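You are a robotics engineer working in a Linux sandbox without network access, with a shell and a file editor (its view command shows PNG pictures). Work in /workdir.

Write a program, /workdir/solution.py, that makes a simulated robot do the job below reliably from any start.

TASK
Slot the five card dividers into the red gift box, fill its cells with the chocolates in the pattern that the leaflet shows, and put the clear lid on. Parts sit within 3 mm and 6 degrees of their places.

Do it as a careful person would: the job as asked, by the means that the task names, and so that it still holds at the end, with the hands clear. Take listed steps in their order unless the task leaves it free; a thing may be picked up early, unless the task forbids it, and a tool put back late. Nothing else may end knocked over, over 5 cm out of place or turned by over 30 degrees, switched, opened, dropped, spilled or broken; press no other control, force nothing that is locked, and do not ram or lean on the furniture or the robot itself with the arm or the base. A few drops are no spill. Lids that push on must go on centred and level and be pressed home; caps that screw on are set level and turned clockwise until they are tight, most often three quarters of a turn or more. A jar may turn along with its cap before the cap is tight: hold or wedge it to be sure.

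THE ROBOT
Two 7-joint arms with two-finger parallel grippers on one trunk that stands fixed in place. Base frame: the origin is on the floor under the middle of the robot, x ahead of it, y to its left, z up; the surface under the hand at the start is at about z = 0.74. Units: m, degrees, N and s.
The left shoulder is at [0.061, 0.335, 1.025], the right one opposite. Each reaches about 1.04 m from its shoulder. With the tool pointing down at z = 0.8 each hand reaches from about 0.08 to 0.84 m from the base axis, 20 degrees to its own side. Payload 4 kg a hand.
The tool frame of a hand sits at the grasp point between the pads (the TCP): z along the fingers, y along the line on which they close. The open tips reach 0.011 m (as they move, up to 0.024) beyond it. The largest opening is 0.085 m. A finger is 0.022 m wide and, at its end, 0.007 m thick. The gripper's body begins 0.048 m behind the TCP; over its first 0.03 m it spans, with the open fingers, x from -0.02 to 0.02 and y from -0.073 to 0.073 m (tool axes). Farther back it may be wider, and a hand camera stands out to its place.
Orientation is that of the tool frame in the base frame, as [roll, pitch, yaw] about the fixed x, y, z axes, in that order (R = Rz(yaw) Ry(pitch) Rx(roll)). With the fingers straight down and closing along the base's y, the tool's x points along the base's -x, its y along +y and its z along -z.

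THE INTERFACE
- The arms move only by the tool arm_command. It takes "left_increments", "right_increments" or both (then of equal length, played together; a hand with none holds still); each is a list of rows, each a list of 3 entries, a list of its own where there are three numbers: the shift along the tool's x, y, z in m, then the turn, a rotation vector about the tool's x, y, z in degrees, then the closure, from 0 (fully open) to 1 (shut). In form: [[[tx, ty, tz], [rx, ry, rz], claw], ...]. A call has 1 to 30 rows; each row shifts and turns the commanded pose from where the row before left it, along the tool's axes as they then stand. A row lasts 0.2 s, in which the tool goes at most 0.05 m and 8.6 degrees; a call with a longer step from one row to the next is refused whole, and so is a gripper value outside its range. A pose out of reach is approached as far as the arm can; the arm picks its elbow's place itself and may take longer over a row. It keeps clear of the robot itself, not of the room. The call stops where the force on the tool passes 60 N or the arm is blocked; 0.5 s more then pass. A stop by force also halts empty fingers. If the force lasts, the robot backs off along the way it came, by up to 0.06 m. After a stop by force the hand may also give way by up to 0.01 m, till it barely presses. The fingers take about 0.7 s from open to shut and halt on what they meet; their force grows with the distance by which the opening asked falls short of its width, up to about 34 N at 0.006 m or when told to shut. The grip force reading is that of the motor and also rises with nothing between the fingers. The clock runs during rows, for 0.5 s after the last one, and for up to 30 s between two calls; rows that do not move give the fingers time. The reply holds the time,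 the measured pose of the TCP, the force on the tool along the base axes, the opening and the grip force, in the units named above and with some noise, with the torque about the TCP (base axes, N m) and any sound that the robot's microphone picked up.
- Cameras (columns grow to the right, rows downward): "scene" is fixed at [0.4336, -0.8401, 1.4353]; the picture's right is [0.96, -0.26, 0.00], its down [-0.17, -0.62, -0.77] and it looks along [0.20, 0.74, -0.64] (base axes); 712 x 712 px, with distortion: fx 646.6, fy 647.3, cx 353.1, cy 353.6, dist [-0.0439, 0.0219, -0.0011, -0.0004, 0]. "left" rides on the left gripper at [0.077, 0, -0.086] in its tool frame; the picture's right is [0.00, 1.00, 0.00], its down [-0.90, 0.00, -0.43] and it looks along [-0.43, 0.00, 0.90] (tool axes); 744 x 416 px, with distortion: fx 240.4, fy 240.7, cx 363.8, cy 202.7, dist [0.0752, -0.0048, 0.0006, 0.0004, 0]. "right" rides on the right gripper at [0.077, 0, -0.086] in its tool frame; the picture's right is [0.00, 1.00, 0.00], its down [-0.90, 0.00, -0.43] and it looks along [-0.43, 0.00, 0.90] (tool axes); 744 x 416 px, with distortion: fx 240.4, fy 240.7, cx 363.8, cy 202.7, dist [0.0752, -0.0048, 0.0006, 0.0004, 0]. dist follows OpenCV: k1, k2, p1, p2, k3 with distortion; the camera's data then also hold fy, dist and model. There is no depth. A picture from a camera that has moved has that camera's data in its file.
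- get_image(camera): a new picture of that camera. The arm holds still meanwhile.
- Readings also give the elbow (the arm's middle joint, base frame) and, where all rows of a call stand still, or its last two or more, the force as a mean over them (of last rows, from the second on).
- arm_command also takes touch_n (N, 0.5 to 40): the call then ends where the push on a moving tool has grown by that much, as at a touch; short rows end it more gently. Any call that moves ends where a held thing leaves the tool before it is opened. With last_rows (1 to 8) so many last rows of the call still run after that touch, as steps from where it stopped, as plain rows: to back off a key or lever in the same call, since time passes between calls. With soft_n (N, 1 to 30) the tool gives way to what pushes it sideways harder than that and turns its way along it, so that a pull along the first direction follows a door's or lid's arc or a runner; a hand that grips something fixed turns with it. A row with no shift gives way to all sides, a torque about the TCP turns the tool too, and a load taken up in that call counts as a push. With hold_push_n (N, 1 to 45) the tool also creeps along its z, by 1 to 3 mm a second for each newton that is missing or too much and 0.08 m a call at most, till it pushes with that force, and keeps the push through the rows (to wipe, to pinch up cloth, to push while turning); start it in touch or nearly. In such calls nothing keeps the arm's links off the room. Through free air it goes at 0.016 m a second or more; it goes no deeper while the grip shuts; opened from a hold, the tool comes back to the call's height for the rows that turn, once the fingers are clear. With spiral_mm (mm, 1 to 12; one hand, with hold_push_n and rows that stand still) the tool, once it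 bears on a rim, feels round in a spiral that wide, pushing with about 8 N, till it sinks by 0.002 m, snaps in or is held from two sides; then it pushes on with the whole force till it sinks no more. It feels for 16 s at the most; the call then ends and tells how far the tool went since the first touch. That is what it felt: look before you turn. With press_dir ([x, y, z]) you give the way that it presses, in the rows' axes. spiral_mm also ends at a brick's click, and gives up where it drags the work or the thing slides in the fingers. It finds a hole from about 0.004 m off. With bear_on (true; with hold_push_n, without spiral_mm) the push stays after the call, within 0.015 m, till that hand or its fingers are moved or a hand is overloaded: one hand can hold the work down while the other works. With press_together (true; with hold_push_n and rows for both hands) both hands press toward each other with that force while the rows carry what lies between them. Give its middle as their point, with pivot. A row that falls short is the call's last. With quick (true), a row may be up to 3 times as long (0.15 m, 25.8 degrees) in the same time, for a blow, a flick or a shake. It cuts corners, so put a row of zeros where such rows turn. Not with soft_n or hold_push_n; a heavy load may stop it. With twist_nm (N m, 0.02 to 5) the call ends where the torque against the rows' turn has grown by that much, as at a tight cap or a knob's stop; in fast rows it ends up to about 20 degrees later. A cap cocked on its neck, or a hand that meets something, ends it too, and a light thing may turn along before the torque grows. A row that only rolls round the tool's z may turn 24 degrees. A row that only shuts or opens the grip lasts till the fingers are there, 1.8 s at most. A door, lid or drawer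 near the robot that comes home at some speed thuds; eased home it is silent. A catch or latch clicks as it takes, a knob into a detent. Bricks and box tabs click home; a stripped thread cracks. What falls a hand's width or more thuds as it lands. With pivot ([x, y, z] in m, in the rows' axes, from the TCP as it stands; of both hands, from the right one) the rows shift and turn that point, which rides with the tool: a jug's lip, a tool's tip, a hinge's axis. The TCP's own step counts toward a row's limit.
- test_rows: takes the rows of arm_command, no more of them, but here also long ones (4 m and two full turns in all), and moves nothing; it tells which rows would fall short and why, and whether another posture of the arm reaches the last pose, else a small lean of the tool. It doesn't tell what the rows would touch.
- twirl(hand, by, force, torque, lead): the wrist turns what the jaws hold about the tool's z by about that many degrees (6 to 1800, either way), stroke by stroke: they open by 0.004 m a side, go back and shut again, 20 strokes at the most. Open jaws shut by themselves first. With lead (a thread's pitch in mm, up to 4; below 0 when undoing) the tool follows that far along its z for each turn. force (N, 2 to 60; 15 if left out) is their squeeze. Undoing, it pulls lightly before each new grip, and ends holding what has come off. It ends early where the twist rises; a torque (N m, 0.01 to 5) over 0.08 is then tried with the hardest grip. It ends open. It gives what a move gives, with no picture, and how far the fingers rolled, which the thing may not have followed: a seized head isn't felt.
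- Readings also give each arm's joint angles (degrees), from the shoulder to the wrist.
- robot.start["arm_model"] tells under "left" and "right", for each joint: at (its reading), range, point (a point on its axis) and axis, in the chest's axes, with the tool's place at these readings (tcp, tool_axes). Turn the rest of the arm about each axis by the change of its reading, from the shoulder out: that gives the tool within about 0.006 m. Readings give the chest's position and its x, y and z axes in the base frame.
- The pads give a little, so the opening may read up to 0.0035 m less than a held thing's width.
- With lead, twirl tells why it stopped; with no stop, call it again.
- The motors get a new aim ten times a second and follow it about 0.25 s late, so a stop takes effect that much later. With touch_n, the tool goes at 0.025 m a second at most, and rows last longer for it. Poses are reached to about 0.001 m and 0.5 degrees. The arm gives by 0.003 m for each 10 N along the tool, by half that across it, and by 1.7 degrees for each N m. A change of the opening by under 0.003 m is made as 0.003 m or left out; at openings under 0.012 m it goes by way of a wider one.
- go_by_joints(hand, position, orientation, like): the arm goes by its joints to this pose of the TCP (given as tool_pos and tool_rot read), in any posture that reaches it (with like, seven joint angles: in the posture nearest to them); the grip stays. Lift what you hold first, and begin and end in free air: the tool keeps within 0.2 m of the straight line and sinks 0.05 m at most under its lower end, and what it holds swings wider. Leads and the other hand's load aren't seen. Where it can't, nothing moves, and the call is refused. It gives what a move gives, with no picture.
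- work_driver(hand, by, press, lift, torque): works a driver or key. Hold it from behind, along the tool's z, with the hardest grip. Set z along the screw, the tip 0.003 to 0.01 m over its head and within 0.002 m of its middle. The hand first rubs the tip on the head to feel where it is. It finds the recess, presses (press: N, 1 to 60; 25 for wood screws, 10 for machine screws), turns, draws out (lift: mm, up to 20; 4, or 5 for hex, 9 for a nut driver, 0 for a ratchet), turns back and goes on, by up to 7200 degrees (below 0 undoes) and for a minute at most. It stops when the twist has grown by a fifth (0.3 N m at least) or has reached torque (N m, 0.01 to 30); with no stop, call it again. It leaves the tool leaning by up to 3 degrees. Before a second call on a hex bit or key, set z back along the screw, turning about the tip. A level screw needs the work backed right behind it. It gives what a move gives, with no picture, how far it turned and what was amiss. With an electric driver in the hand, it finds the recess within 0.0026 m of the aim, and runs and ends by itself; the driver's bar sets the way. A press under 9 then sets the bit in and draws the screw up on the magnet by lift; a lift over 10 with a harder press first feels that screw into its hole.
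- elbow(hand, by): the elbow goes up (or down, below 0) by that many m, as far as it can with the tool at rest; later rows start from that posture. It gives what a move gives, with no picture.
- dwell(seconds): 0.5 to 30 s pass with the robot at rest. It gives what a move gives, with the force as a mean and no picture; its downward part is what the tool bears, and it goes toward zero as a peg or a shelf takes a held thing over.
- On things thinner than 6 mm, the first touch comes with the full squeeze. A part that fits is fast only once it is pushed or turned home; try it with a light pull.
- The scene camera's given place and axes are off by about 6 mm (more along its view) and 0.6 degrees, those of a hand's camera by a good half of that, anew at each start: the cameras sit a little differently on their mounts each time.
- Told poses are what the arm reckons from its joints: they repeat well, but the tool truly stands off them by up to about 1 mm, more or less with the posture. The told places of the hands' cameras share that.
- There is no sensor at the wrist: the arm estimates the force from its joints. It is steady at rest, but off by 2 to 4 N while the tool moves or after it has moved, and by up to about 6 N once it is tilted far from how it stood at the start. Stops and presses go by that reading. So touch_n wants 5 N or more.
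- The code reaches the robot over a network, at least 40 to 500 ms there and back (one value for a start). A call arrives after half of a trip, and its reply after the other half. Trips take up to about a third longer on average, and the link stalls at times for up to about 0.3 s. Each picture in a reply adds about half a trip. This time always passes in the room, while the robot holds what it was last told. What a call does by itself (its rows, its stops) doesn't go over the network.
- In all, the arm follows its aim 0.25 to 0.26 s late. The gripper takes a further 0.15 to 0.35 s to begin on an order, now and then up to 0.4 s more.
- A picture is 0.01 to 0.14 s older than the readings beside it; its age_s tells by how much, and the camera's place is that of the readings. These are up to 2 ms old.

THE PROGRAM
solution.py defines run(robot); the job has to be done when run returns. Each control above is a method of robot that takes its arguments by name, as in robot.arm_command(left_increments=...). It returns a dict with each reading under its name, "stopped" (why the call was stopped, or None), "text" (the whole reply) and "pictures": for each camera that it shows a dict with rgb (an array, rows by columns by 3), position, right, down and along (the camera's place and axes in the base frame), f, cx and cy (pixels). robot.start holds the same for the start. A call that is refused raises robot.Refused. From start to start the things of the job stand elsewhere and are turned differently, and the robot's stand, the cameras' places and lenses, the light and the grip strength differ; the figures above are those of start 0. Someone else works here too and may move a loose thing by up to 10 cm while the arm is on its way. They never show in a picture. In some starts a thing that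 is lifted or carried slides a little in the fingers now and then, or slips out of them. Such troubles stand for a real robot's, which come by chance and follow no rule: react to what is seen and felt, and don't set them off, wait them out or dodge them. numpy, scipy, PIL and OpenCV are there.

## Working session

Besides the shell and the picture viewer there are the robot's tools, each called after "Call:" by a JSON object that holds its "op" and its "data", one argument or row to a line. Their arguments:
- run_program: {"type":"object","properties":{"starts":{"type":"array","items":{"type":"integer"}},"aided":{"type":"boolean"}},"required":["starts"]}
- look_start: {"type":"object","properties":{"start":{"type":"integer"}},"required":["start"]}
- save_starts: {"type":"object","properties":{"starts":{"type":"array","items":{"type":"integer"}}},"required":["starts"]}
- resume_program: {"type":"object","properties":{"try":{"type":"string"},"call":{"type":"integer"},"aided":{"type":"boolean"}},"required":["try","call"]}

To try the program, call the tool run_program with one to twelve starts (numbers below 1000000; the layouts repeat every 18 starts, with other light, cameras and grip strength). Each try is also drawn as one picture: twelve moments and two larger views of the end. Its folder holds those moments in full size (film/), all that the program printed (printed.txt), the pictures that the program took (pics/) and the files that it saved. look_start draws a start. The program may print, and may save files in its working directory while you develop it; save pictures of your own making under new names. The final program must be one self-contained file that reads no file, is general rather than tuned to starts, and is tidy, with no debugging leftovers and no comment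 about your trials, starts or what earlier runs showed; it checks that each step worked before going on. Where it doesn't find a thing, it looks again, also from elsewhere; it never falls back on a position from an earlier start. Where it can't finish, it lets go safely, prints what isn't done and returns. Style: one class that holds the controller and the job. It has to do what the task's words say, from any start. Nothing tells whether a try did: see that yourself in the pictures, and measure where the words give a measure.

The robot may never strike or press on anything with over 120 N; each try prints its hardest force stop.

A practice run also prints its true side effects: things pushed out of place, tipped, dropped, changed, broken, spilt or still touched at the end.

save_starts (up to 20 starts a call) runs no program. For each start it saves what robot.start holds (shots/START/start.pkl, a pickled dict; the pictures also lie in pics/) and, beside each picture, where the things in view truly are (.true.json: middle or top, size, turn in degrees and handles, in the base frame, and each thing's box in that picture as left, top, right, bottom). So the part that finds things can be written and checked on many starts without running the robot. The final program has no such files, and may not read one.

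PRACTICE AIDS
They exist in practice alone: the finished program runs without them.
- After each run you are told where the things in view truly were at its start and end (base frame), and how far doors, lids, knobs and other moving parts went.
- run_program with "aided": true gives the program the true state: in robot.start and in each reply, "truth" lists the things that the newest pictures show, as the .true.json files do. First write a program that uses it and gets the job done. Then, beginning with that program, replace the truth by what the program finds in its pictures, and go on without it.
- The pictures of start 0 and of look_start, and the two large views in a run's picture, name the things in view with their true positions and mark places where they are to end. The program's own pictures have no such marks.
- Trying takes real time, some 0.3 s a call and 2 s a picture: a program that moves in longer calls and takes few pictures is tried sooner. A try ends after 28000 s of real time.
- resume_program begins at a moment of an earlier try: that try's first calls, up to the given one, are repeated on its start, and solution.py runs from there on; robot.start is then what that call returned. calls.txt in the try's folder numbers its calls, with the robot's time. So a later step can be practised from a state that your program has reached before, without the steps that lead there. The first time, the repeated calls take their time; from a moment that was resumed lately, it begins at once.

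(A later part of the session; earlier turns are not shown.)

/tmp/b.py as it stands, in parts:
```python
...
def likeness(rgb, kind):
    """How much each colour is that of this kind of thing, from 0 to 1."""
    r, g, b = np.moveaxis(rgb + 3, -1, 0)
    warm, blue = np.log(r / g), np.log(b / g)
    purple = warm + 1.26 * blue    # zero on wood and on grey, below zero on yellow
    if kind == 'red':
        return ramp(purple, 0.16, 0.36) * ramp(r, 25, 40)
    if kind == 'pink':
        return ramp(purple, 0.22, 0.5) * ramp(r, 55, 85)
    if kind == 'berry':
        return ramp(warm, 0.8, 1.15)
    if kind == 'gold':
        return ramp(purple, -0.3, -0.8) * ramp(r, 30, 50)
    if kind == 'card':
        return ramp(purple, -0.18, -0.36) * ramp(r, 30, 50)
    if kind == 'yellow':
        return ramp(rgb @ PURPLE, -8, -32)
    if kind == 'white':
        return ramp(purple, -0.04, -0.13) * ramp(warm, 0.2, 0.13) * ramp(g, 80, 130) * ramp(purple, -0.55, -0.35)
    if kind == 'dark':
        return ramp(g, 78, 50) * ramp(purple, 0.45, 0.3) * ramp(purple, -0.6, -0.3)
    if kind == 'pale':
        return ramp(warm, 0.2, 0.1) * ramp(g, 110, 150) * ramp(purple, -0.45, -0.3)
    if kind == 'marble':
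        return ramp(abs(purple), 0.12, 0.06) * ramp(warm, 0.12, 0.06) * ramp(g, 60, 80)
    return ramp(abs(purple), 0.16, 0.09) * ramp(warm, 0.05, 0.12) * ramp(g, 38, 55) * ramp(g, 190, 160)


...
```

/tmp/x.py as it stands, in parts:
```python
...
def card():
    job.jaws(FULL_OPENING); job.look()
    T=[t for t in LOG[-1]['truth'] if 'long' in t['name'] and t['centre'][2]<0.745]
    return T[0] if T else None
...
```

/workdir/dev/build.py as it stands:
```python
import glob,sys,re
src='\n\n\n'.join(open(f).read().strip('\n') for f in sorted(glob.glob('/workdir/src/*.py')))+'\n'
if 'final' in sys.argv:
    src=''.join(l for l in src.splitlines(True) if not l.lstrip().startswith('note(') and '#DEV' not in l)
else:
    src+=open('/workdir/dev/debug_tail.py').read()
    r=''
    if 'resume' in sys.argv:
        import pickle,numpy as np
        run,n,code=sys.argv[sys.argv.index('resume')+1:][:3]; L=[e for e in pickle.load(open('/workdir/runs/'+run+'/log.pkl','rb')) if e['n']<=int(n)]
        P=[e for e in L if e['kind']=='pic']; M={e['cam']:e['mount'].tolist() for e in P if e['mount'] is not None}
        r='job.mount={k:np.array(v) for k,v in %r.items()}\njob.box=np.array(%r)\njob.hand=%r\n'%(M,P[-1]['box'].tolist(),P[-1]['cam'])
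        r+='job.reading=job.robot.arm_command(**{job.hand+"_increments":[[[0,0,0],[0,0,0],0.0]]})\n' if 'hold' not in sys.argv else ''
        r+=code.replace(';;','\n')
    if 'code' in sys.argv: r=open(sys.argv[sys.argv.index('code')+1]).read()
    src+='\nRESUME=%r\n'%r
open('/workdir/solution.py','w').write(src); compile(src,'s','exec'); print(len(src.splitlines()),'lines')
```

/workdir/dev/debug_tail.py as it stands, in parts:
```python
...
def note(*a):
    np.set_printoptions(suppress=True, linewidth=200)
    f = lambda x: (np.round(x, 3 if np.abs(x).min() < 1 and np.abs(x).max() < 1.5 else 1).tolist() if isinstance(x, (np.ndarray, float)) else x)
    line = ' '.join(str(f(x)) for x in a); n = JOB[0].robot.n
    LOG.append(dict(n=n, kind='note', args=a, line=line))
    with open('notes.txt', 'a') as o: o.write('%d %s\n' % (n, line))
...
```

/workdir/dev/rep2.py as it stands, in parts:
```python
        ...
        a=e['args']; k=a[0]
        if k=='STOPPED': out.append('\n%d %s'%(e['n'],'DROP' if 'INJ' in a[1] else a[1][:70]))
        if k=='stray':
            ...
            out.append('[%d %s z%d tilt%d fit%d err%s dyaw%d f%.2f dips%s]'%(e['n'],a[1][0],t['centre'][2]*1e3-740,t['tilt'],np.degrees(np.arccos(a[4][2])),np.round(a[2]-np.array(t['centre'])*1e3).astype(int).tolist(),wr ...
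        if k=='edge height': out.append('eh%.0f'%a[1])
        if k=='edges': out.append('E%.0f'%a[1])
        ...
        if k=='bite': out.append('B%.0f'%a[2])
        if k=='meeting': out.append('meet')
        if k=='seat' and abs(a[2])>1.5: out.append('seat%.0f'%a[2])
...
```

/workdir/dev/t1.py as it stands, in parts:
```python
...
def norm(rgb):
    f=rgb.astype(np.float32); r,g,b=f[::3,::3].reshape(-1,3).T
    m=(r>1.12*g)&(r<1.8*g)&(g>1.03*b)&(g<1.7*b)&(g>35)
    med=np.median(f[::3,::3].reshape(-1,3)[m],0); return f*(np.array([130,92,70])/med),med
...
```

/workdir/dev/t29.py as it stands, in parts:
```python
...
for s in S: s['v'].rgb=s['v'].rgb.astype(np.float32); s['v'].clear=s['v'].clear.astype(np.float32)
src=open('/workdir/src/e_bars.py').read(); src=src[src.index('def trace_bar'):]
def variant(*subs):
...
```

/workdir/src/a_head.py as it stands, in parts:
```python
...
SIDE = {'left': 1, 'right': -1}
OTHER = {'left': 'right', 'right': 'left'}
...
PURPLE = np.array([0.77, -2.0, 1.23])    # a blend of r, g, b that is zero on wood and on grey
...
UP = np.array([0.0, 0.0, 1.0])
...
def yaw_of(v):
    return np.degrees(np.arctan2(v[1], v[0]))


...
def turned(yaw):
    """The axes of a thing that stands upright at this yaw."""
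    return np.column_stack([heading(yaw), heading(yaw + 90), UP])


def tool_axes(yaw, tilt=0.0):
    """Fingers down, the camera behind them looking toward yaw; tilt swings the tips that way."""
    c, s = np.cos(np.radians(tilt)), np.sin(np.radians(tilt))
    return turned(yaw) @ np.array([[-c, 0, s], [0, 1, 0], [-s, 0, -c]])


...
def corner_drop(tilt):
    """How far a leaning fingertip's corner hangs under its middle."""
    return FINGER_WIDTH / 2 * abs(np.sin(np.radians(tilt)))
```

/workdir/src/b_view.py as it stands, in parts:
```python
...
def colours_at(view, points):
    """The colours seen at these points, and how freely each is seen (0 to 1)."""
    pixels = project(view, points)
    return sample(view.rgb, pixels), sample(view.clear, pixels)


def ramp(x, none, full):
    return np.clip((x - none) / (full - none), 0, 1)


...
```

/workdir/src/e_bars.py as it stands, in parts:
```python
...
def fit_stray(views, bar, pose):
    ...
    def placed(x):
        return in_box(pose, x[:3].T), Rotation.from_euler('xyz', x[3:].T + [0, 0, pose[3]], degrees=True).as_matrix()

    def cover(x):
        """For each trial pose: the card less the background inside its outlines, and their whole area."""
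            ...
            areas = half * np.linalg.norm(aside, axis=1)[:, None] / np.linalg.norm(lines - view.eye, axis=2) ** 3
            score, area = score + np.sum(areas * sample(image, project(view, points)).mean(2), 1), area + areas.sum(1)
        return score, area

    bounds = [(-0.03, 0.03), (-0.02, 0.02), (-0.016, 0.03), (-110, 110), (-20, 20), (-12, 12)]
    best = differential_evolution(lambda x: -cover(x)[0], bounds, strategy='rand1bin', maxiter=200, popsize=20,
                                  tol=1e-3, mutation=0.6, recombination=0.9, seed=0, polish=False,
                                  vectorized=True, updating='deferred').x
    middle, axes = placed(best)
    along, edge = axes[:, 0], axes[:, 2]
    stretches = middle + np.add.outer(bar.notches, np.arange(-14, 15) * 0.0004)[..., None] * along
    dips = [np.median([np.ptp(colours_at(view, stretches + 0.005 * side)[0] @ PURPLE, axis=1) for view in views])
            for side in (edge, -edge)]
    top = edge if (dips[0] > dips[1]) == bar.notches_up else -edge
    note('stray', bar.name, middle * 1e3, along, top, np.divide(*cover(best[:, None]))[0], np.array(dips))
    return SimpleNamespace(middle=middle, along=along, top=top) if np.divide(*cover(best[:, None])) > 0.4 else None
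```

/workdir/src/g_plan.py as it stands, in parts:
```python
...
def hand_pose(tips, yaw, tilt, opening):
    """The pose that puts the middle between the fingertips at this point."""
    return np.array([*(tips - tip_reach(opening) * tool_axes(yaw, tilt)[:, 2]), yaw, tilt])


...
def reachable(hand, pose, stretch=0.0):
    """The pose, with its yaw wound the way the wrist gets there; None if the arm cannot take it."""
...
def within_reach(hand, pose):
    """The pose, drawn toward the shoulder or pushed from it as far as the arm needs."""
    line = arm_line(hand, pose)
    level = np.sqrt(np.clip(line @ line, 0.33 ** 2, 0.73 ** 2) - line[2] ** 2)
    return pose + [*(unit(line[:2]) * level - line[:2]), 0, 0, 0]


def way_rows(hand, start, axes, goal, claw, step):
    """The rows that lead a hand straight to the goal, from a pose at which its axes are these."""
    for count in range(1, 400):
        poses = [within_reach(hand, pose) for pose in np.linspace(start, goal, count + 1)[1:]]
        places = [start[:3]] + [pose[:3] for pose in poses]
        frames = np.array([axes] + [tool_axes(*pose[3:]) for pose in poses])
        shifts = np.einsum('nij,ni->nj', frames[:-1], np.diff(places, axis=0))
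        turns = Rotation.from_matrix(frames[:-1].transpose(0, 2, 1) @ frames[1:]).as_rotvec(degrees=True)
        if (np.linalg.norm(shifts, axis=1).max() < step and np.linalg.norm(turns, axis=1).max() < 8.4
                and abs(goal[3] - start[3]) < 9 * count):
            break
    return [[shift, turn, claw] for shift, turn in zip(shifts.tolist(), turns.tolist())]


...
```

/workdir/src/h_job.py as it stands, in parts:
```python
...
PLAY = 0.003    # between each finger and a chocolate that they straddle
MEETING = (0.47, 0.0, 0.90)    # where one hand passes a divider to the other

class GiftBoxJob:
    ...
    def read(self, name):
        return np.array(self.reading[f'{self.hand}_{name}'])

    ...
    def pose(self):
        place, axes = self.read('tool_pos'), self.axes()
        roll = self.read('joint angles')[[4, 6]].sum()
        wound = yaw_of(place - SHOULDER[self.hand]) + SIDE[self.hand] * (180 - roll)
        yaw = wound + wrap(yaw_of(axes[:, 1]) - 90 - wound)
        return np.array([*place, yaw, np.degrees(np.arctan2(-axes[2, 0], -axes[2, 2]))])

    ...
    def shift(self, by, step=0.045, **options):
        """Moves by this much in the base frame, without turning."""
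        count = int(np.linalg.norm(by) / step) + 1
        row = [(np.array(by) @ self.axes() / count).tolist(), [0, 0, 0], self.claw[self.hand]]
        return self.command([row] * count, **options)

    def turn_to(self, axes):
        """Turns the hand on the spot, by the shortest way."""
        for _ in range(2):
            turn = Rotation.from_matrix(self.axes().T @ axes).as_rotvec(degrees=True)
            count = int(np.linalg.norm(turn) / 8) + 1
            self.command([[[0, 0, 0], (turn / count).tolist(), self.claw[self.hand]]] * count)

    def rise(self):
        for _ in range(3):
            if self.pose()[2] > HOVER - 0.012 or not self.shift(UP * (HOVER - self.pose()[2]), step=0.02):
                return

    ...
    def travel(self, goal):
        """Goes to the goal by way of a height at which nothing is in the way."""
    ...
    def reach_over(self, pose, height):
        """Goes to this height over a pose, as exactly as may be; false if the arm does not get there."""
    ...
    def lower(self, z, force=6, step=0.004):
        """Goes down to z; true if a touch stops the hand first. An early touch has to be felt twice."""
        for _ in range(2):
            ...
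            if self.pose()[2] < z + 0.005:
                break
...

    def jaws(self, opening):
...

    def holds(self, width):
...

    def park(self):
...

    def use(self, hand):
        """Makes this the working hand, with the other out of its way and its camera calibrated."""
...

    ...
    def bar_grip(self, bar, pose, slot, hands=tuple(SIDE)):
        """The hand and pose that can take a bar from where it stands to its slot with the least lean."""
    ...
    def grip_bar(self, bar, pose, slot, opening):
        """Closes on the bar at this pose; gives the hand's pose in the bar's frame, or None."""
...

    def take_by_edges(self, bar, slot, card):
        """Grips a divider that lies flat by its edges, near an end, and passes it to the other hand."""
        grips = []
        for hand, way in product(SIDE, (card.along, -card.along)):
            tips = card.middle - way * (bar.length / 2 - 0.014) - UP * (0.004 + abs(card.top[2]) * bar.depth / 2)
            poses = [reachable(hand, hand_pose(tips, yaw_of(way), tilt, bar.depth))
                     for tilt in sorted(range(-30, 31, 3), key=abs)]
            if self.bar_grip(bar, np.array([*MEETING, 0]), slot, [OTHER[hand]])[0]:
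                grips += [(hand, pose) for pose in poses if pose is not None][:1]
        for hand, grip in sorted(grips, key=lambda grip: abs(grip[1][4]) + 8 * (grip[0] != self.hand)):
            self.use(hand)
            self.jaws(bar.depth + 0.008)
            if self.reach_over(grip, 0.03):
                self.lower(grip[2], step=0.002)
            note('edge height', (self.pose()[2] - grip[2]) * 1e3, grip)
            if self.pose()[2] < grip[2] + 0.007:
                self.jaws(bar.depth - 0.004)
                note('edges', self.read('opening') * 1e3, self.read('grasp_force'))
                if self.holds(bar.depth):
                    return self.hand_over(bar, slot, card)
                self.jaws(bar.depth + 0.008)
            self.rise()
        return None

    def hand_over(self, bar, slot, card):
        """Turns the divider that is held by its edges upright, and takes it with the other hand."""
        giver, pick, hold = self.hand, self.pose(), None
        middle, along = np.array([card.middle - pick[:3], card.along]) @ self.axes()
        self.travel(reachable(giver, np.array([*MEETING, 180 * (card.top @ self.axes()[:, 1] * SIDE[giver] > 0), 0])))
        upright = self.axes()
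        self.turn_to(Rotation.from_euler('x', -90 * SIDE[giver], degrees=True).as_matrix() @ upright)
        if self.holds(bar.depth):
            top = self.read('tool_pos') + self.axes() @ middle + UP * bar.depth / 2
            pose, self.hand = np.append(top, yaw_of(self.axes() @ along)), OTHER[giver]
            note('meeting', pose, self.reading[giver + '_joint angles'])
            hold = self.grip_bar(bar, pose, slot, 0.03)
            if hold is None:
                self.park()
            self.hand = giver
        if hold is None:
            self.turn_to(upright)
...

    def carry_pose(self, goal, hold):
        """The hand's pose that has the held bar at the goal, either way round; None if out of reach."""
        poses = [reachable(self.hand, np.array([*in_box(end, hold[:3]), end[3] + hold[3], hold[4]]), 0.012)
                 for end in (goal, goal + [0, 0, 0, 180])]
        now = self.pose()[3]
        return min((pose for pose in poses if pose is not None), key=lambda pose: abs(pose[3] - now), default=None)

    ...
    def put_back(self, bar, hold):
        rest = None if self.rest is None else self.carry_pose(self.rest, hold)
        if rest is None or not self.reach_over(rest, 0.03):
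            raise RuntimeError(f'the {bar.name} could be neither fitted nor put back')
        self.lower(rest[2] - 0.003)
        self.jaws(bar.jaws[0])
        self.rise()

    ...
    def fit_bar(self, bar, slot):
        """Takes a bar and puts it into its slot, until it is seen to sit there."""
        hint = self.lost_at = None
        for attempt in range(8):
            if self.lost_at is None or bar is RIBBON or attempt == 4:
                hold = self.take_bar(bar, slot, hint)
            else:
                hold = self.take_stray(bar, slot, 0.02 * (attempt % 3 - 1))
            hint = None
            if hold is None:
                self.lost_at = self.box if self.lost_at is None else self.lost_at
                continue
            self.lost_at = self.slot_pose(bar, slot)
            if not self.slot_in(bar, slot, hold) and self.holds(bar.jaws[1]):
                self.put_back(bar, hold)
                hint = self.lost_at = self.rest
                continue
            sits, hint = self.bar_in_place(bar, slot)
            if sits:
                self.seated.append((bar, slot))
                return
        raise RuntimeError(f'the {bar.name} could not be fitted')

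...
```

```bash
cd /workdir && cp /tmp/b.py src/b_view.py && python - <<'E'
def sub(f,a,b):
    s=open(f).read(); assert s.count(a)==1,(f,a,s.count(a)); open(f,'w').write(s.replace(a,b))
sub('src/b_view.py',"ramp(purple, -0.18, -0.36) * ramp(r, 30, 50)","ramp(rgb @ [0.47, -2.0, 1.69], -15, -55)    # zero on wood and on the box's cream floor")
f='src/e_bars.py'
s=open(f).read()
s=s[:s.index('    middle, axes = placed(best)')]+'''    middle, axes = placed(best)
    along, edge = axes[:, 0], axes[:, 2] * np.sign(axes[2, 2])
    stretches = middle + np.add.outer(bar.notches, np.arange(-14, 15) * 0.0004)[..., None] * along
    dips = [np.median([np.ptp(colours_at(view, stretches + 0.005 * side)[0] @ PURPLE, axis=1) for view in views])
            for side in (edge, -edge)]
    top = edge if edge[2] > 0.9 or (dips[0] > 1.5 * dips[1]) == bar.notches_up else -edge
    middle -= UP * (0.0025 + 0.002 * edge[2])    # blur makes it look nearer than it is
    note('stray', bar.name, middle * 1e3, along, top, np.divide(*cover(best[:, None]))[0], np.array(dips))
    return SimpleNamespace(middle=middle, along=along, top=top) if np.divide(*cover(best[:, None])) > 0.25 else None
'''
open(f,'w').write(s)
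f='src/g_plan.py'
s=open(f).read()
a,b=s.index('    for count in range(1, 400)'),s.index('        turns = Rotation')
s=s[:a]+'''    lag = start - within_reach(hand, start)
    roll = Rotation.from_matrix(tool_axes(*start[3:]).T @ axes).as_rotvec()
    for count in range(1, 400):
        to_go = np.linspace(1, 0, count + 1)
        poses = np.array([within_reach(hand, goal + part * (start - goal)) + part * lag for part in to_go])
        frames = [tool_axes(*pose[3:]) for pose in poses] @ Rotation.from_rotvec(np.outer(to_go, roll)).as_matrix()
        shifts = np.einsum('nij,ni->nj', frames[:-1], np.diff(poses[:, :3], axis=0))
'''+s[b:]
open(f,'w').write(s)
f='src/h_job.py'
s=open(f).read()
a,b=s.index('    def take_by_edges'),s.index('    def carry_pose')
s=s[:a]+'''    def take_by_edges(self, bar, slot, card):
        """Grips a divider that lies flat by its edges, near an end, and passes it to the other hand."""
        arm, width, grips = bar.length / 2 - 0.014, bar.depth * np.linalg.norm(card.top[:2]), []
        for hand, way in product(SIDE, (card.along, -card.along)):
            tips = card.middle - way * arm - UP * (0.005 + abs(card.top[2]) * bar.depth / 2)
            poses = [reachable(hand, hand_pose(tips, yaw_of(way), tilt, width))
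                     for tilt in sorted(range(-30, 31, 3), key=abs)]
            if self.bar_grip(bar, np.array([*MEETING, 0]), slot, [OTHER[hand]])[0]:
                grips += [(hand, pose) for pose in poses if pose is not None][:1]
        for hand, grip in sorted(grips, key=lambda grip: abs(grip[1][4]) + 8 * (grip[0] != self.hand)):
            self.use(hand)
            self.jaws(bar.depth + 0.008)
            shallow = self.reach_over(grip, 0.03) and self.lower(grip[2], step=0.002)
            note('edge height', (self.pose()[2] - grip[2]) * 1e3, grip, shallow)
            if self.pose()[2] < grip[2] + 0.008 + corner_drop(grip[4]):
                if shallow:    # the fingertips have to bear on the ground, or they climb on the card
                    self.shift(-0.003 * UP)
                self.jaws(width + 0.002)
                self.jaws(width - 0.0018)
                note('edges', self.read('opening') * 1e3, self.read('grasp_force'))
            if self.holds(width):
                on_rack = hand_pose(np.array([-arm, 0, -0.009]), 0, grip[4], width)
                if not shallow or self.rest is None or self.carry_pose(self.rest, on_rack) is None:
                    return self.hand_over(bar, slot, card)
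                self.lost_at = self.rest
                self.put_back(bar, on_rack)    # its ends stand out there, for a better grip
                return None
            self.jaws(bar.depth + 0.008)
            self.rise()
        return None

    def hand_over(self, bar, slot, card):
        """Turns the divider that is held by its edges upright, and takes it with the other hand."""
        giver, pick, hold = self.hand, self.pose(), None
        middle, along, top = np.array([card.middle - pick[:3], card.along, card.top]) @ self.axes()
        self.travel(reachable(giver, np.array([*MEETING, 180, 0])))
        level = Rotation.from_euler('x', -90 * SIDE[giver], degrees=True).as_matrix() @ self.axes()
        spins = (0, -90, -180) if (level @ top)[2] < 0 else (0,)
        frames = [self.axes()] + [level @ turned(spin * SIDE[giver]) for spin in spins]
        for axes in frames[1:]:
            self.turn_to(axes)
        if self.holds(bar.depth):
            place = self.read('tool_pos') + self.axes() @ middle + UP * bar.depth / 2
            pose, self.hand = np.append(place, yaw_of(self.axes() @ along)), OTHER[giver]
            note('meeting', pose, self.reading[giver + '_joint angles'], self.reading[giver + '_elbow'])
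            hold = self.grip_bar(bar, pose, slot, 0.03)
            if hold is None:
                self.park()
            self.hand = giver
        if hold is not None:
            self.jaws(0.035)
            self.shift(-0.18 * self.axes()[:, 2])
        for axes in frames[-2::-1]:
            self.turn_to(axes)
        if hold is not None:
            self.use(OTHER[giver])
        elif self.holds(bar.depth) and self.reach_over(pick, 0.025):
            self.lower(pick[2])
            self.jaws(bar.depth + 0.008)
        return hold

'''+s[b:]
open(f,'w').write(s)
sub(f,"""        self.lower(rest[2] - 0.003)
        self.jaws(bar.jaws[0])
""","""        self.lower(rest[2] - 0.003)
        self.jaws(max(bar.jaws[0], self.read('opening') + 0.008))
""")
sub(f,"MEETING = (0.47, 0.0, 0.90)","MEETING = (0.47, 0.0, 0.93)")
sub(f,"for attempt in range(8):","for attempt in range(12):")
sub(f,"attempt == 4:","attempt == 6:")
sub('dev/rep2.py',"out.append('meet')","out.append('meet%d/%.2f'%(a[2][6],a[3][2]))")
sub('dev/rep2.py',"out.append('eh%.0f'%a[1])","out.append('eh%.0f%s'%(a[1],'T'*bool(a[3])))")
sub('dev/rep2.py',"'DROP' if 'INJ' in a[1] else a[1][:70]","'DROP' if 'INJ' in a[1] else 'SLIP' if 'held' in a[1] else a[1][:90]")
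E
python dev/build.py code dev/x_cards.py; cd dev; python t41.py 027
```

```text
1642 lines
32 -0.1 0.6 -1.1 1.1
```

Call:
{"op": "run_program", "data": {
  "starts": [74,75,77,78,79,80,81,82],
  "aided": true
}}

```text
start 74: the program ran to its end; ended at 320 s after 211 calls; force stops 0; side effects: none; picture: runs/029_start74/film.png
truly, at the start (base frame, m): red gift box middle [0.643, 0.061, 0.751], turned 1.0 degrees; long card divider middle [0.681, 0.295, 0.756], turned -69.0 degrees; long card divider middle [0.621, 0.272, 0.756], turned -69.0 degrees; short card divider middle [0.562, 0.249, 0.756], turned -69.0 degrees; short card divider middle [0.592, 0.261, 0.756], turned -69.0 degrees; short card divider middle [0.651, 0.284, 0.756], turned -69.0 degrees; dark chocolate middle [0.491, 0.06, 0.752], turned 150.0 degrees; dark chocolate middle [0.502, -0.178, 0.752], turned 83.0 degrees; dark chocolate middle [0.678, -0.257, 0.764], turned -107.0 degrees; dark chocolate middle [0.506, 0.013, 0.752], turned -95.0 degrees; raspberry chocolate middle [0.548, -0.328, 0.751], turned -180.0 degrees; raspberry chocolate middle [0.645, -0.311, 0.763], turned -64.0 degrees; raspberry chocolate middle [0.658, -0.066, 0.753], turned -2.0 degrees; raspberry chocolate middle [0.789, -0.272, 0.751], turned -175.0 degrees; white truffle middle [0.724, -0.079, 0.752], turned 44.0 degrees; white truffle middle [0.781, -0.05, 0.752], turned 42.0 degrees
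truly, at the end (base frame, m): red gift box middle [0.642, 0.06, 0.751], turned 0.0 degrees; long card divider middle [0.643, 0.04, 0.752], turned 0.0 degrees; long card divider middle [0.643, 0.08, 0.752], turned 0.0 degrees; short card divider middle [0.643, 0.06, 0.752], turned -90.0 degrees; short card divider middle [0.603, 0.06, 0.752], turned -90.0 degrees; short card divider middle [0.683, 0.06, 0.752], turned -90.0 degrees; dark chocolate middle [0.491, 0.06, 0.752], turned 150.0 degrees; dark chocolate middle [0.502, -0.178, 0.752], turned 83.0 degrees; dark chocolate middle [0.678, -0.257, 0.764], turned -107.0 degrees; dark chocolate middle [0.506, 0.013, 0.752], turned -95.0 degrees; raspberry chocolate middle [0.548, -0.328, 0.751], turned -180.0 degrees; raspberry chocolate middle [0.645, -0.311, 0.763], turned -64.0 degrees; raspberry chocolate middle [0.658, -0.066, 0.753], turned -2.0 degrees; raspberry chocolate middle [0.789, -0.272, 0.751], turned -175.0 degrees; white truffle middle [0.724, -0.079, 0.752], turned 44.0 degrees; white truffle middle [0.781, -0.05, 0.752], turned 42.0 degrees

start 75: the program ran to its end; ended at 550 s after 334 calls; force stops 0; side effects: none; picture: runs/029_start75/film.png
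truly, at the start (base frame, m): red gift box middle [0.625, 0.086, 0.751], turned -91.0 degrees; long card divider middle [0.607, 0.351, 0.756], turned -93.0 degrees; long card divider middle [0.544, 0.354, 0.756], turned -93.0 degrees; short card divider middle [0.48, 0.358, 0.756], turned -93.0 degrees; short card divider middle [0.512, 0.356, 0.756], turned -93.0 degrees; short card divider middle [0.576, 0.352, 0.756], turned -93.0 degrees; dark chocolate middle [0.531, -0.323, 0.752], turned 61.0 degrees; dark chocolate middle [0.549, -0.11, 0.752], turned 143.0 degrees; dark chocolate middle [0.614, 0.209, 0.752], turned 6.0 degrees; dark chocolate middle [0.787, -0.159, 0.752], turned 14.0 degrees; raspberry chocolate middle [0.506, 0.062, 0.751], turned 128.0 degrees; raspberry chocolate middle [0.578, -0.052, 0.763], turned 55.0 degrees; raspberry chocolate middle [0.746, -0.258, 0.763], turned 82.0 degrees; raspberry chocolate middle [0.534, -0.234, 0.751], turned 92.0 degrees; white truffle middle [0.807, -0.041, 0.752], turned -107.0 degrees; white truffle middle [0.713, -0.092, 0.764], turned -85.0 degrees
truly, at the end (base frame, m): red gift box middle [0.683, 0.053, 0.751], turned -91.0 degrees; long card divider middle [0.663, 0.054, 0.752], turned -91.0 degrees; long card divider middle [0.703, 0.053, 0.752], turned -91.0 degrees; short card divider middle [0.682, 0.013, 0.752], turned -1.0 degrees; short card divider middle [0.683, 0.053, 0.752], turned 179.0 degrees; short card divider middle [0.684, 0.094, 0.752], turned 179.0 degrees; dark chocolate middle [0.531, -0.323, 0.752], turned 61.0 degrees; dark chocolate middle [0.549, -0.11, 0.752], turned 143.0 degrees; dark chocolate middle [0.615, 0.209, 0.752], turned 7.0 degrees; dark chocolate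 middle [0.787, -0.159, 0.752], turned 14.0 degrees; raspberry chocolate middle [0.506, 0.062, 0.751], turned 128.0 degrees; raspberry chocolate middle [0.578, -0.052, 0.763], turned 55.0 degrees; raspberry chocolate middle [0.746, -0.258, 0.763], turned 82.0 degrees; raspberry chocolate middle [0.534, -0.234, 0.751], turned 92.0 degrees; white truffle middle [0.807, -0.041, 0.752], turned -107.0 degrees; white truffle middle [0.713, -0.092, 0.764], turned -85.0 degrees

start 77: the program ran to its end; ended at 783 s after 530 calls; force stops 0; side effects: divider short is still touched; picture: runs/029_start77/film.png
truly, at the start (base frame, m): red gift box middle [0.508, 0.084, 0.751], turned 135.0 degrees; long card divider middle [0.786, 0.298, 0.756], turned -57.0 degrees; long card divider middle [0.732, 0.264, 0.756], turned -57.0 degrees; short card divider middle [0.678, 0.229, 0.756], turned -57.0 degrees; short card divider middle [0.705, 0.247, 0.756], turned -57.0 degrees; short card divider middle [0.759, 0.281, 0.756], turned -57.0 degrees; dark chocolate middle [0.659, -0.17, 0.764], turned 141.0 degrees; dark chocolate middle [0.486, -0.199, 0.752], turned 105.0 degrees; dark chocolate middle [0.575, -0.177, 0.764], turned -92.0 degrees; dark chocolate middle [0.709, -0.447, 0.752], turned 5.0 degrees; raspberry chocolate middle [0.543, -0.308, 0.751], turned 64.0 degrees; raspberry chocolate middle [0.795, -0.436, 0.751], turned 159.0 degrees; raspberry chocolate middle [0.816, -0.163, 0.751], turned 112.0 degrees; raspberry chocolate middle [0.722, -0.349, 0.763], turned 108.0 degrees; white truffle middle [0.804, -0.292, 0.752], turned -124.0 degrees; white truffle middle [0.794, -0.384, 0.752], turned -146.0 degrees
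truly, at the end (base frame, m): red gift box middle [0.51, 0.085, 0.751], turned 135.0 degrees; long card divider middle [0.524, 0.099, 0.752], turned -45.0 degrees; long card divider middle [0.496, 0.07, 0.752], turned -45.0 degrees; short card divider middle [0.447, 0.078, 0.814], turned -131.0 degrees; short card divider middle [0.51, 0.085, 0.752], turned -135.0 degrees; short card divider middle [0.498, 0.113, 0.762], turned -128.0 degrees; dark chocolate middle [0.659, -0.17, 0.764], turned 141.0 degrees; dark chocolate middle [0.486, -0.199, 0.752], turned 105.0 degrees; dark chocolate middle [0.575, -0.177, 0.764], turned -92.0 degrees; dark chocolate middle [0.709, -0.447, 0.752], turned 5.0 degrees; raspberry chocolate middle [0.543, -0.308, 0.751], turned 64.0 degrees; raspberry chocolate middle [0.795, -0.436, 0.751], turned 159.0 degrees; raspberry chocolate middle [0.816, -0.163, 0.751], turned 112.0 degrees; raspberry chocolate middle [0.722, -0.349, 0.763], turned 108.0 degrees; white truffle middle [0.804, -0.292, 0.752], turned -124.0 degrees; white truffle middle [0.794, -0.384, 0.752], turned -146.0 degrees
FAILED RuntimeError('the short divider could be neither fitted nor put back')

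start 78: the program ran to its end; ended at 541 s after 302 calls; force stops 0; side effects: none; picture: runs/029_start78/film.png
truly, at the start (base frame, m): red gift box middle [0.448, 0.066, 0.751], turned -178.0 degrees; long card divider middle [0.59, 0.315, 0.756], turned -120.0 degrees; long card divider middle [0.535, 0.347, 0.756], turned -120.0 degrees; short card divider middle [0.479, 0.379, 0.756], turned -120.0 degrees; short card divider middle [0.507, 0.363, 0.756], turned -120.0 degrees; short card divider middle [0.563, 0.331, 0.756], turned -120.0 degrees; dark chocolate middle [0.686, 0.187, 0.752], turned -87.0 degrees; dark chocolate middle [0.759, -0.351, 0.752], turned 132.0 degrees; dark chocolate middle [0.817, -0.174, 0.752], turned 141.0 degrees; dark chocolate middle [0.819, -0.058, 0.752], turned 78.0 degrees; raspberry chocolate middle [0.837, -0.003, 0.751], turned 91.0 degrees; raspberry chocolate middle [0.758, -0.01, 0.751], turned 159.0 degrees; raspberry chocolate middle [0.504, -0.275, 0.751], turned 91.0 degrees; raspberry chocolate middle [0.501, -0.209, 0.751], turned 6.0 degrees; white truffle middle [0.739, 0.093, 0.752], turned -13.0 degrees; white truffle middle [0.706, -0.082, 0.764], turned -141.0 degrees
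truly, at the end (base frame, m): red gift box middle [0.448, 0.069, 0.751], turned -178.0 degrees; long card divider middle [0.448, 0.089, 0.752], turned -178.0 degrees; long card divider middle [0.449, 0.049, 0.752], turned 2.0 degrees; short card divider middle [0.408, 0.068, 0.752], turned -88.0 degrees; short card divider middle [0.489, 0.07, 0.752], turned -88.0 degrees; short card divider middle [0.449, 0.069, 0.752], turned -88.0 degrees; dark chocolate middle [0.686, 0.187, 0.752], turned -87.0 degrees; dark chocolate middle [0.759, -0.351, 0.752], turned 132.0 degrees; dark chocolate middle [0.817, -0.174, 0.752], turned 141.0 degrees; dark chocolate middle [0.819, -0.058, 0.752], turned 78.0 degrees; raspberry chocolate middle [0.837, -0.003, 0.751], turned 91.0 degrees; raspberry chocolate middle [0.758, -0.01, 0.751], turned 159.0 degrees; raspberry chocolate middle [0.504, -0.275, 0.751], turned 91.0 degrees; raspberry chocolate middle [0.501, -0.209, 0.751], turned 6.0 degrees; white truffle middle [0.739, 0.093, 0.752], turned -13.0 degrees; white truffle middle [0.706, -0.082, 0.764], turned -141.0 degrees

start 79: the program ran to its end; ended at 586 s after 347 calls; force stops 0; side effects: pressed on wall right with the arm or base; picture: runs/029_start79/film.png
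truly, at the start (base frame, m): red gift box middle [0.593, 0.019, 0.751], turned 169.0 degrees; long card divider middle [0.706, 0.333, 0.756], turned -77.0 degrees; long card divider middle [0.644, 0.319, 0.756], turned -77.0 degrees; short card divider middle [0.582, 0.304, 0.756], turned -77.0 degrees; short card divider middle [0.613, 0.312, 0.756], turned -77.0 degrees; short card divider middle [0.675, 0.326, 0.756], turned -77.0 degrees; dark chocolate middle [0.765, -0.11, 0.752], turned -2.0 degrees; dark chocolate middle [0.497, -0.161, 0.752], turned -6.0 degrees; dark chocolate middle [0.605, 0.154, 0.752], turned -12.0 degrees; dark chocolate middle [0.664, -0.155, 0.764], turned -179.0 degrees; raspberry chocolate middle [0.464, -0.286, 0.751], turned 114.0 degrees; raspberry chocolate middle [0.561, -0.242, 0.763], turned -83.0 degrees; raspberry chocolate middle [0.76, -0.299, 0.751], turned 166.0 degrees; raspberry chocolate middle [0.511, -0.375, 0.751], turned -58.0 degrees; white truffle middle [0.668, -0.325, 0.764], turned 167.0 degrees; white truffle middle [0.752, -0.163, 0.752], turned 105.0 degrees
truly, at the end (base frame, m): red gift box middle [0.596, 0.02, 0.751], turned 168.0 degrees; long card divider middle [0.6, 0.04, 0.752], turned -12.0 degrees; long card divider middle [0.592, 0.0, 0.752], turned -12.0 degrees; short card divider middle [0.595, 0.02, 0.752], turned -102.0 degrees; short card divider middle [0.556, 0.028, 0.752], turned -102.0 degrees; short card divider middle [0.635, 0.012, 0.752], turned -102.0 degrees; dark chocolate middle [0.765, -0.11, 0.752], turned -2.0 degrees; dark chocolate middle [0.497, -0.161, 0.752], turned -6.0 degrees; dark chocolate middle [0.605, 0.154, 0.752], turned -12.0 degrees; raspberry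 chocolate middle [0.464, -0.286, 0.751], turned 114.0 degrees; raspberry chocolate middle [0.561, -0.242, 0.763], turned -83.0 degrees; raspberry chocolate middle [0.511, -0.375, 0.751], turned -58.0 degrees; gold praline middle [0.465, -0.052, 0.752], turned -90.0 degrees; gold praline middle [0.676, -0.393, 0.752], turned 97.0 degrees; clear lid middle [0.837, 0.156, 0.766], turned -102.0 degrees

start 80: the program ran to its end; ended at 888 s after 557 calls; force stops 0; side effects: pressed on wall right with the arm or base; picture: runs/029_start80/film.png
truly, at the start (base frame, m): red gift box middle [0.596, -0.077, 0.751], turned -86.0 degrees; long card divider middle [0.699, 0.245, 0.756], turned -66.0 degrees; long card divider middle [0.64, 0.219, 0.756], turned -66.0 degrees; short card divider middle [0.582, 0.193, 0.756], turned -66.0 degrees; short card divider middle [0.611, 0.206, 0.756], turned -66.0 degrees; short card divider middle [0.67, 0.232, 0.756], turned -66.0 degrees; dark chocolate middle [0.506, -0.391, 0.757], turned -149.0 degrees; dark chocolate middle [0.736, -0.42, 0.752], turned -72.0 degrees; dark chocolate middle [0.472, -0.124, 0.752], turned 51.0 degrees; dark chocolate middle [0.445, -0.39, 0.752], turned 104.0 degrees; raspberry chocolate middle [0.757, -0.357, 0.751], turned 10.0 degrees; raspberry chocolate middle [0.568, -0.466, 0.751], turned -83.0 degrees; raspberry chocolate middle [0.485, -0.212, 0.751], turned -159.0 degrees; raspberry chocolate middle [0.763, -0.119, 0.751], turned -141.0 degrees; white truffle middle [0.496, -0.442, 0.752], turned -64.0 degrees; white truffle middle [0.676, -0.283, 0.764], turned -37.0 degrees
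truly, at the end (base frame, m): red gift box middle [0.594, -0.078, 0.751], turned -85.0 degrees; long card divider middle [0.614, -0.077, 0.752], turned 95.0 degrees; long card divider middle [0.574, -0.08, 0.752], turned -85.0 degrees; short card divider middle [0.591, -0.038, 0.752], turned 5.0 degrees; short card divider middle [0.594, -0.078, 0.752], turned 5.0 degrees; short card divider middle [0.597, -0.119, 0.752], turned 5.0 degrees; dark chocolate middle [0.506, -0.391, 0.757], turned -149.0 degrees; dark chocolate middle [0.736, -0.42, 0.752], turned -72.0 degrees; dark chocolate middle [0.472, -0.124, 0.752], turned 51.0 degrees; dark chocolate middle [0.445, -0.39, 0.752], turned 104.0 degrees; raspberry chocolate middle [0.757, -0.357, 0.751], turned 10.0 degrees; raspberry chocolate middle [0.568, -0.466, 0.751], turned -83.0 degrees; raspberry chocolate middle [0.485, -0.212, 0.751], turned -159.0 degrees; raspberry chocolate middle [0.763, -0.119, 0.751], turned -141.0 degrees; white truffle middle [0.496, -0.442, 0.752], turned -64.0 degrees; white truffle middle [0.676, -0.283, 0.764], turned -37.0 degrees

start 81: the program ran to its end; ended at 659 s after 426 calls; force stops 0; side effects: none; picture: runs/029_start81/film.png
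truly, at the start (base frame, m): red gift box middle [0.576, 0.035, 0.751], turned -21.0 degrees; long card divider middle [0.711, 0.265, 0.756], turned -67.0 degrees; long card divider middle [0.652, 0.24, 0.756], turned -67.0 degrees; short card divider middle [0.593, 0.215, 0.756], turned -67.0 degrees; short card divider middle [0.623, 0.227, 0.756], turned -67.0 degrees; short card divider middle [0.682, 0.252, 0.756], turned -67.0 degrees; dark chocolate middle [0.518, -0.419, 0.752], turned -149.0 degrees; dark chocolate middle [0.752, -0.419, 0.752], turned 128.0 degrees; dark chocolate middle [0.793, -0.348, 0.752], turned -137.0 degrees; dark chocolate middle [0.727, -0.191, 0.764], turned 69.0 degrees; raspberry chocolate middle [0.605, -0.286, 0.763], turned -90.0 degrees; raspberry chocolate middle [0.489, -0.217, 0.751], turned 166.0 degrees; raspberry chocolate middle [0.632, -0.13, 0.751], turned -44.0 degrees; raspberry chocolate middle [0.543, -0.17, 0.751], turned -56.0 degrees; white truffle middle [0.693, -0.134, 0.752], turned -12.0 degrees; white truffle middle [0.541, -0.218, 0.752], turned 104.0 degrees
truly, at the end (base frame, m): red gift box middle [0.588, 0.028, 0.751], turned -21.0 degrees; long card divider middle [0.596, 0.046, 0.752], turned -21.0 degrees; long card divider middle [0.582, 0.009, 0.752], turned -21.0 degrees; short card divider middle [0.589, 0.027, 0.752], turned -111.0 degrees; short card divider middle [0.551, 0.042, 0.752], turned -111.0 degrees; short card divider middle [0.627, 0.013, 0.752], turned -111.0 degrees; dark chocolate middle [0.518, -0.419, 0.752], turned -149.0 degrees; dark chocolate middle [0.752, -0.419, 0.752], turned 128.0 degrees; dark chocolate middle [0.793, -0.348, 0.752], turned -137.0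 degrees; dark chocolate middle [0.727, -0.191, 0.764], turned 69.0 degrees; raspberry chocolate middle [0.605, -0.286, 0.763], turned -90.0 degrees; raspberry chocolate middle [0.489, -0.217, 0.751], turned 166.0 degrees; raspberry chocolate middle [0.632, -0.13, 0.751], turned -44.0 degrees; raspberry chocolate middle [0.543, -0.17, 0.751], turned -56.0 degrees; white truffle middle [0.693, -0.134, 0.752], turned -12.0 degrees; white truffle middle [0.541, -0.218, 0.752], turned 104.0 degrees

start 82: the program ran to its end; ended at 292 s after 200 calls; force stops 0; side effects: none; picture: runs/029_start82/film.png
truly, at the start (base frame, m): red gift box middle [0.613, 0.144, 0.751], turned 113.0 degrees; long card divider middle [0.703, 0.35, 0.756], turned -116.0 degrees; long card divider middle [0.646, 0.379, 0.756], turned -116.0 degrees; short card divider middle [0.588, 0.407, 0.756], turned -116.0 degrees; short card divider middle [0.617, 0.393, 0.756], turned -116.0 degrees; short card divider middle [0.674, 0.364, 0.756], turned -116.0 degrees; dark chocolate middle [0.482, -0.043, 0.752], turned -64.0 degrees; dark chocolate middle [0.547, -0.177, 0.764], turned 70.0 degrees; dark chocolate middle [0.545, -0.298, 0.752], turned 95.0 degrees; dark chocolate middle [0.442, -0.171, 0.752], turned 21.0 degrees; raspberry chocolate middle [0.688, -0.324, 0.751], turned 29.0 degrees; raspberry chocolate middle [0.453, -0.229, 0.751], turned 50.0 degrees; raspberry chocolate middle [0.451, 0.083, 0.751], turned 72.0 degrees; raspberry chocolate middle [0.63, -0.134, 0.763], turned 47.0 degrees; white truffle middle [0.758, -0.207, 0.752], turned -175.0 degrees; white truffle middle [0.661, -0.224, 0.764], turned 143.0 degrees
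truly, at the end (base frame, m): red gift box middle [0.613, 0.144, 0.751], turned 113.0 degrees; long card divider middle [0.631, 0.152, 0.752], turned -67.0 degrees; long card divider middle [0.594, 0.137, 0.752], turned -67.0 degrees; short card divider middle [0.596, 0.182, 0.752], turned -157.0 degrees; short card divider middle [0.612, 0.144, 0.752], turned -157.0 degrees; short card divider middle [0.628, 0.107, 0.752], turned -157.0 degrees; dark chocolate middle [0.482, -0.043, 0.752], turned -64.0 degrees; dark chocolate middle [0.547, -0.177, 0.764], turned 70.0 degrees; dark chocolate middle [0.545, -0.298, 0.752], turned 95.0 degrees; dark chocolate middle [0.442, -0.171, 0.752], turned 21.0 degrees; raspberry chocolate middle [0.688, -0.324, 0.751], turned 29.0 degrees; raspberry chocolate middle [0.453, -0.229, 0.751], turned 50.0 degrees; raspberry chocolate middle [0.451, 0.083, 0.751], turned 72.0 degrees; raspberry chocolate middle [0.63, -0.134, 0.763], turned 47.0 degrees; white truffle middle [0.758, -0.207, 0.752], turned -175.0 degrees; white truffle middle [0.661, -0.224, 0.764], turned 143.0 degrees
```

```bash
cd /workdir/dev && python rep2.py 029
```

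```text
== 029_start74
B2 
21 DROP [38 l z22 tilt0 fit3 err[0,1,-1] dyaw0 f0.70 dips[45,12]] B2 OK B2 
71 DROP [89 l z15 tilt16 fit19 err[-1,-1,-1] dyaw0 f0.75 dips[60,7]] B2 OK B2 OK B2 
148 DROP bad [165 s z30 tilt3 fit3 err[-1,1,-1] dyaw0 f0.69 dips[7,9]] B2 OK B2 OK | tilts [0, 0, 0, 0, 2]
== 029_start75
B2 
23 DROP [46 l z10 tilt91 fit87 err[0,0,1] dyaw0 f0.97 dips[43,10]] eh22T eh1 E16 meet59/1.06 B2 seat4 OK B2 
119 DROP [137 l z1 tilt90 fit87 err[0,0,1] dyaw0 f0.99 dips[53,10]] eh3 E16 meet-100/1.18 B2 OK B2 
194 DROP [214 s z16 tilt0 fit1 err[0,0,0] dyaw0 f0.27 dips[11,8]] B2 OK B2 
241 DROP [258 s z30 tilt0 fit2 err[1,0,0] dyaw0 f0.73 dips[14,16]] B2 held[-3,-1,0,0] OK B2 
293 DROP [310 s z18 tilt10 fit9 err[0,1,0] dyaw0 f0.65 dips[9,11]] B2 OK | tilts [0, 0, 0, 1, 0]
== 029_start77
B2 
23 DROP [41 l z15 tilt90 fit93 err[-1,-1,0] dyaw0 f0.96 dips[4,59]] eh-0 E16 meet75/1.16 B2 OK B2 
102 DROP [120 l z1 tilt90 fit94 err[-1,0,0] dyaw0 f0.96 dips[4,68]] eh5T 
128 SLIP E0 eh6T E15 [153 l z1 tilt90 fit94 err[0,-1,0] dyaw0 f0.94 dips[5,65]] eh4T E16 
164 SLIP [185 l z8 tilt0 fit4 err[-1,0,-1] dyaw0 f0.73 dips[44,10]] B2 OK B2 
220 DROP [237 s z1 tilt90 fit96 err[-2,0,0] dyaw0 f0.96 dips[61,5]] eh17T eh19T [264 s z1 tilt90 fit95 err[-2,-1,0] dyaw0 f0.96 dips[62,5]] eh17T eh18T [293 s z1 tilt90 fit94 err[-2,0,0] dyaw0 f0.96 dips[61,4]] eh18T eh6T E11 [326 s z1 tilt90 fit94 err[-1,-1,1] dyaw0 f0.96 dips[65,4]] eh3 E16 
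337 SLIP [355 s z1 tilt90 fit86 err[-1,0,0] dyaw0 f0.96 dips[4,65]] eh4T E16 B2 OK B2 
411 DROP bad [429 s z15 tilt90 fit83 err[1,-2,0] dyaw0 f0.94 dips[5,64]] eh0 E16 meet-98/1.23 B2 held[9,12,0,-2] held[8,9,0,-1] held[19,18,0,-1] heldNone seat18 seat18 seat18 heldNone seat18 seat18 seat18 heldNone seat18 seat18 seat18 
FAILED RuntimeError: the short divider could be neither fitted nor put back | tilts [0, 1, 2, 0, 90]
== 029_start78
B2 
22 DROP [42 l z8 tilt0 fit3 err[1,-1,1] dyaw0 f0.85 dips[36,13]] B2 OK B2 
77 DROP [96 l z17 tilt97 fit92 err[0,-1,0] dyaw0 f0.91 dips[8,47]] eh18T eh0 E16 meet79/1.20 B3 OK B2 
159 DROP [177 s z21 tilt13 fit13 err[0,0,1] dyaw0 f0.62 dips[12,12]] B2 seat17 OK B2 
214 DROP [231 s z18 tilt10 fit9 err[0,-1,0] dyaw0 f0.70 dips[9,13]] B2 OK B2 
263 DROP [280 s z19 tilt11 fit10 err[1,1,1] dyaw0 f0.88 dips[9,9]] B2 OK | tilts [0, 0, 0, 1, 0]
== 029_start79
B2 
24 DROP [44 l z1 tilt90 fit86 err[0,-1,0] dyaw0 f0.99 dips[73,8]] eh5T E16 [73 l z15 tilt90 fit84 err[0,0,-1] dyaw0 f0.95 dips[73,5]] eh-0 E16 meet-101/1.18 B2 
96 stopped in row 11 (left hand): the arm was blocked (upper arm on something outside); the c 
97 stopped in row 3 (left hand): the arm was blocked (upper arm on something outside); the co OK B2 
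136 DROP [156 l z16 tilt90 fit96 err[0,0,-1] dyaw0 f0.96 dips[6,65]] eh3 E16 meet54/1.03 B2 OK B2 
202 DROP bad [221 s z21 tilt11 fit13 err[0,-1,-1] dyaw0 f0.72 dips[8,15]] B2 OK B2 
255 DROP [276 s z22 tilt0 fit3 err[0,-2,-1] dyaw0 f0.46 dips[5,14]] B2 OK B2 
308 DROP [328 s z8 tilt0 fit4 err[0,1,0] dyaw0 f0.75 dips[7,8]] B2 OK | tilts [0, 0, 1, 0, 0]
== 029_start80
B2 
22 DROP [41 l z22 tilt10 fit10 err[0,0,-1] dyaw0 f0.73 dips[42,11]] B2 OK B2 
68 DROP [88 l z3 tilt105 fit93 err[0,0,1] dyaw0 f0.99 dips[6,46]] eh6T E16 [122 l z15 tilt90 fit85 err[-1,0,0] dyaw0 f0.97 dips[40,6]] eh-0 E16 
131 stopped in row 12 (left hand): the arm was blocked; the commanded pose is now the measured 
132 stopped in row 2 (left hand): the arm was blocked; the commanded pose is now the measured  meet-102/1.15 B2 
142 stopped in row 4 (left hand): the arm was blocked (upper arm on something outside); the co 
143 stopped in row 5 (left hand): the arm was blocked (upper arm on something outside); the co 
144 stopped in row 6 (left hand): the arm was blocked (upper arm on something outside); the co 
145 stopped in row 5 (left hand): the arm was blocked (upper arm on something outside); the co 
146 stopped in row 5 (left hand): the arm was blocked; the commanded pose is now the measured  OK B2 
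185 DROP [205 s z29 tilt1 fit3 err[-3,-1,-1] dyaw0 f0.61 dips[7,11]] B2 OK B2 OK B2 
257 DROP [276 s z1 tilt90 fit93 err[-1,1,1] dyaw0 f0.97 dips[52,5]] eh2 
282 SLIP E14 eh6T E16 
301 SLIP [317 s z15 tilt90 fit92 err[0,0,0] dyaw0 f0.95 dips[62,5]] eh4T E16 [346 s z15 tilt90 fit94 err[-1,0,0] dyaw0 f0.95 dips[65,5]] eh-0 E16 
357 stopped in row 12 (left hand): the arm was blocked; the commanded pose is now the measured 
358 stopped in row 1 (left hand): the arm was blocked; the commanded pose is now the measured  meet49/1.04 B2 
366 stopped in row 2 (left hand): the arm was blocked (upper arm on something outside); the co 
369 SLIP [390 s z1 tilt90 fit93 err[0,0,1] dyaw0 f0.97 dips[59,5]] eh4T 
399 SLIP E14 eh2 
406 SLIP E14 eh3T E16 [439 s z15 tilt90 fit89 err[0,1,0] dyaw0 f0.96 dips[6,65]] eh3 E16 meet54/1.04 B2 
456 stopped in row 2 (left hand): the arm was blocked (upper arm on something outside); the co 
457 SLIP [511 s z4 tilt90 fit92 err[0,0,1] dyaw0 f0.97 dips[57,4]] eh1 E16 meet-98/1.24 B2 OK | tilts [0, 0, 0, 0, 0]
== 029_start81
B2 
21 DROP [41 l z12 tilt0 fit2 err[-1,-1,0] dyaw0 f0.40 dips[39,15]] B2 OK B2 
73 DROP [93 l z21 tilt56 fit66 err[-2,-1,-2] dyaw0 f0.95 dips[77,10]] eh-1 E13 eh-0 E13 [125 l z22 tilt0 fit1 err[-2,-1,1] dyaw0 f0.71 dips[46,22]] B2 OK B2 
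156 DROP [176 s z3 tilt89 fit100 err[0,-1,0] dyaw0 f0.90 dips[43,9]] eh6T 
184 SLIP E14 eh17T eh8T E12 eh21T [237 s z3 tilt89 fit97 err[-1,2,0] dyaw0 f0.98 dips[66,7]] eh5T 
248 SLIP E14 eh5T E14 eh19T eh19T [285 s z3 tilt89 fit97 err[0,3,0] dyaw0 f0.97 dips[66,5]] eh5T 
293 SLIP E14 eh3T E11 eh13T eh8T E16 meet76/1.17 B2 held[0,-5,0,0] OK B2 OK B2 
386 DROP [404 s z17 tilt9 fit10 err[-1,0,-1] dyaw0 f0.78 dips[10,15]] B2 seat6 OK | tilts [0, 0, 0, 0, 8]
== 029_start82
B2 OK B2 OK B2 
70 DROP OK B2 
83 DROP [100 s z16 tilt0 fit1 err[0,-1,-1] dyaw0 f0.59 dips[5,5]] B2 OK B2 
127 DROP [145 s z16 tilt96 fit89 err[0,-1,1] dyaw0 f0.97 dips[5,51]] eh-0 E16 meet-99/1.22 B2 OK | tilts [0, 0, 0, 0, 0]
```

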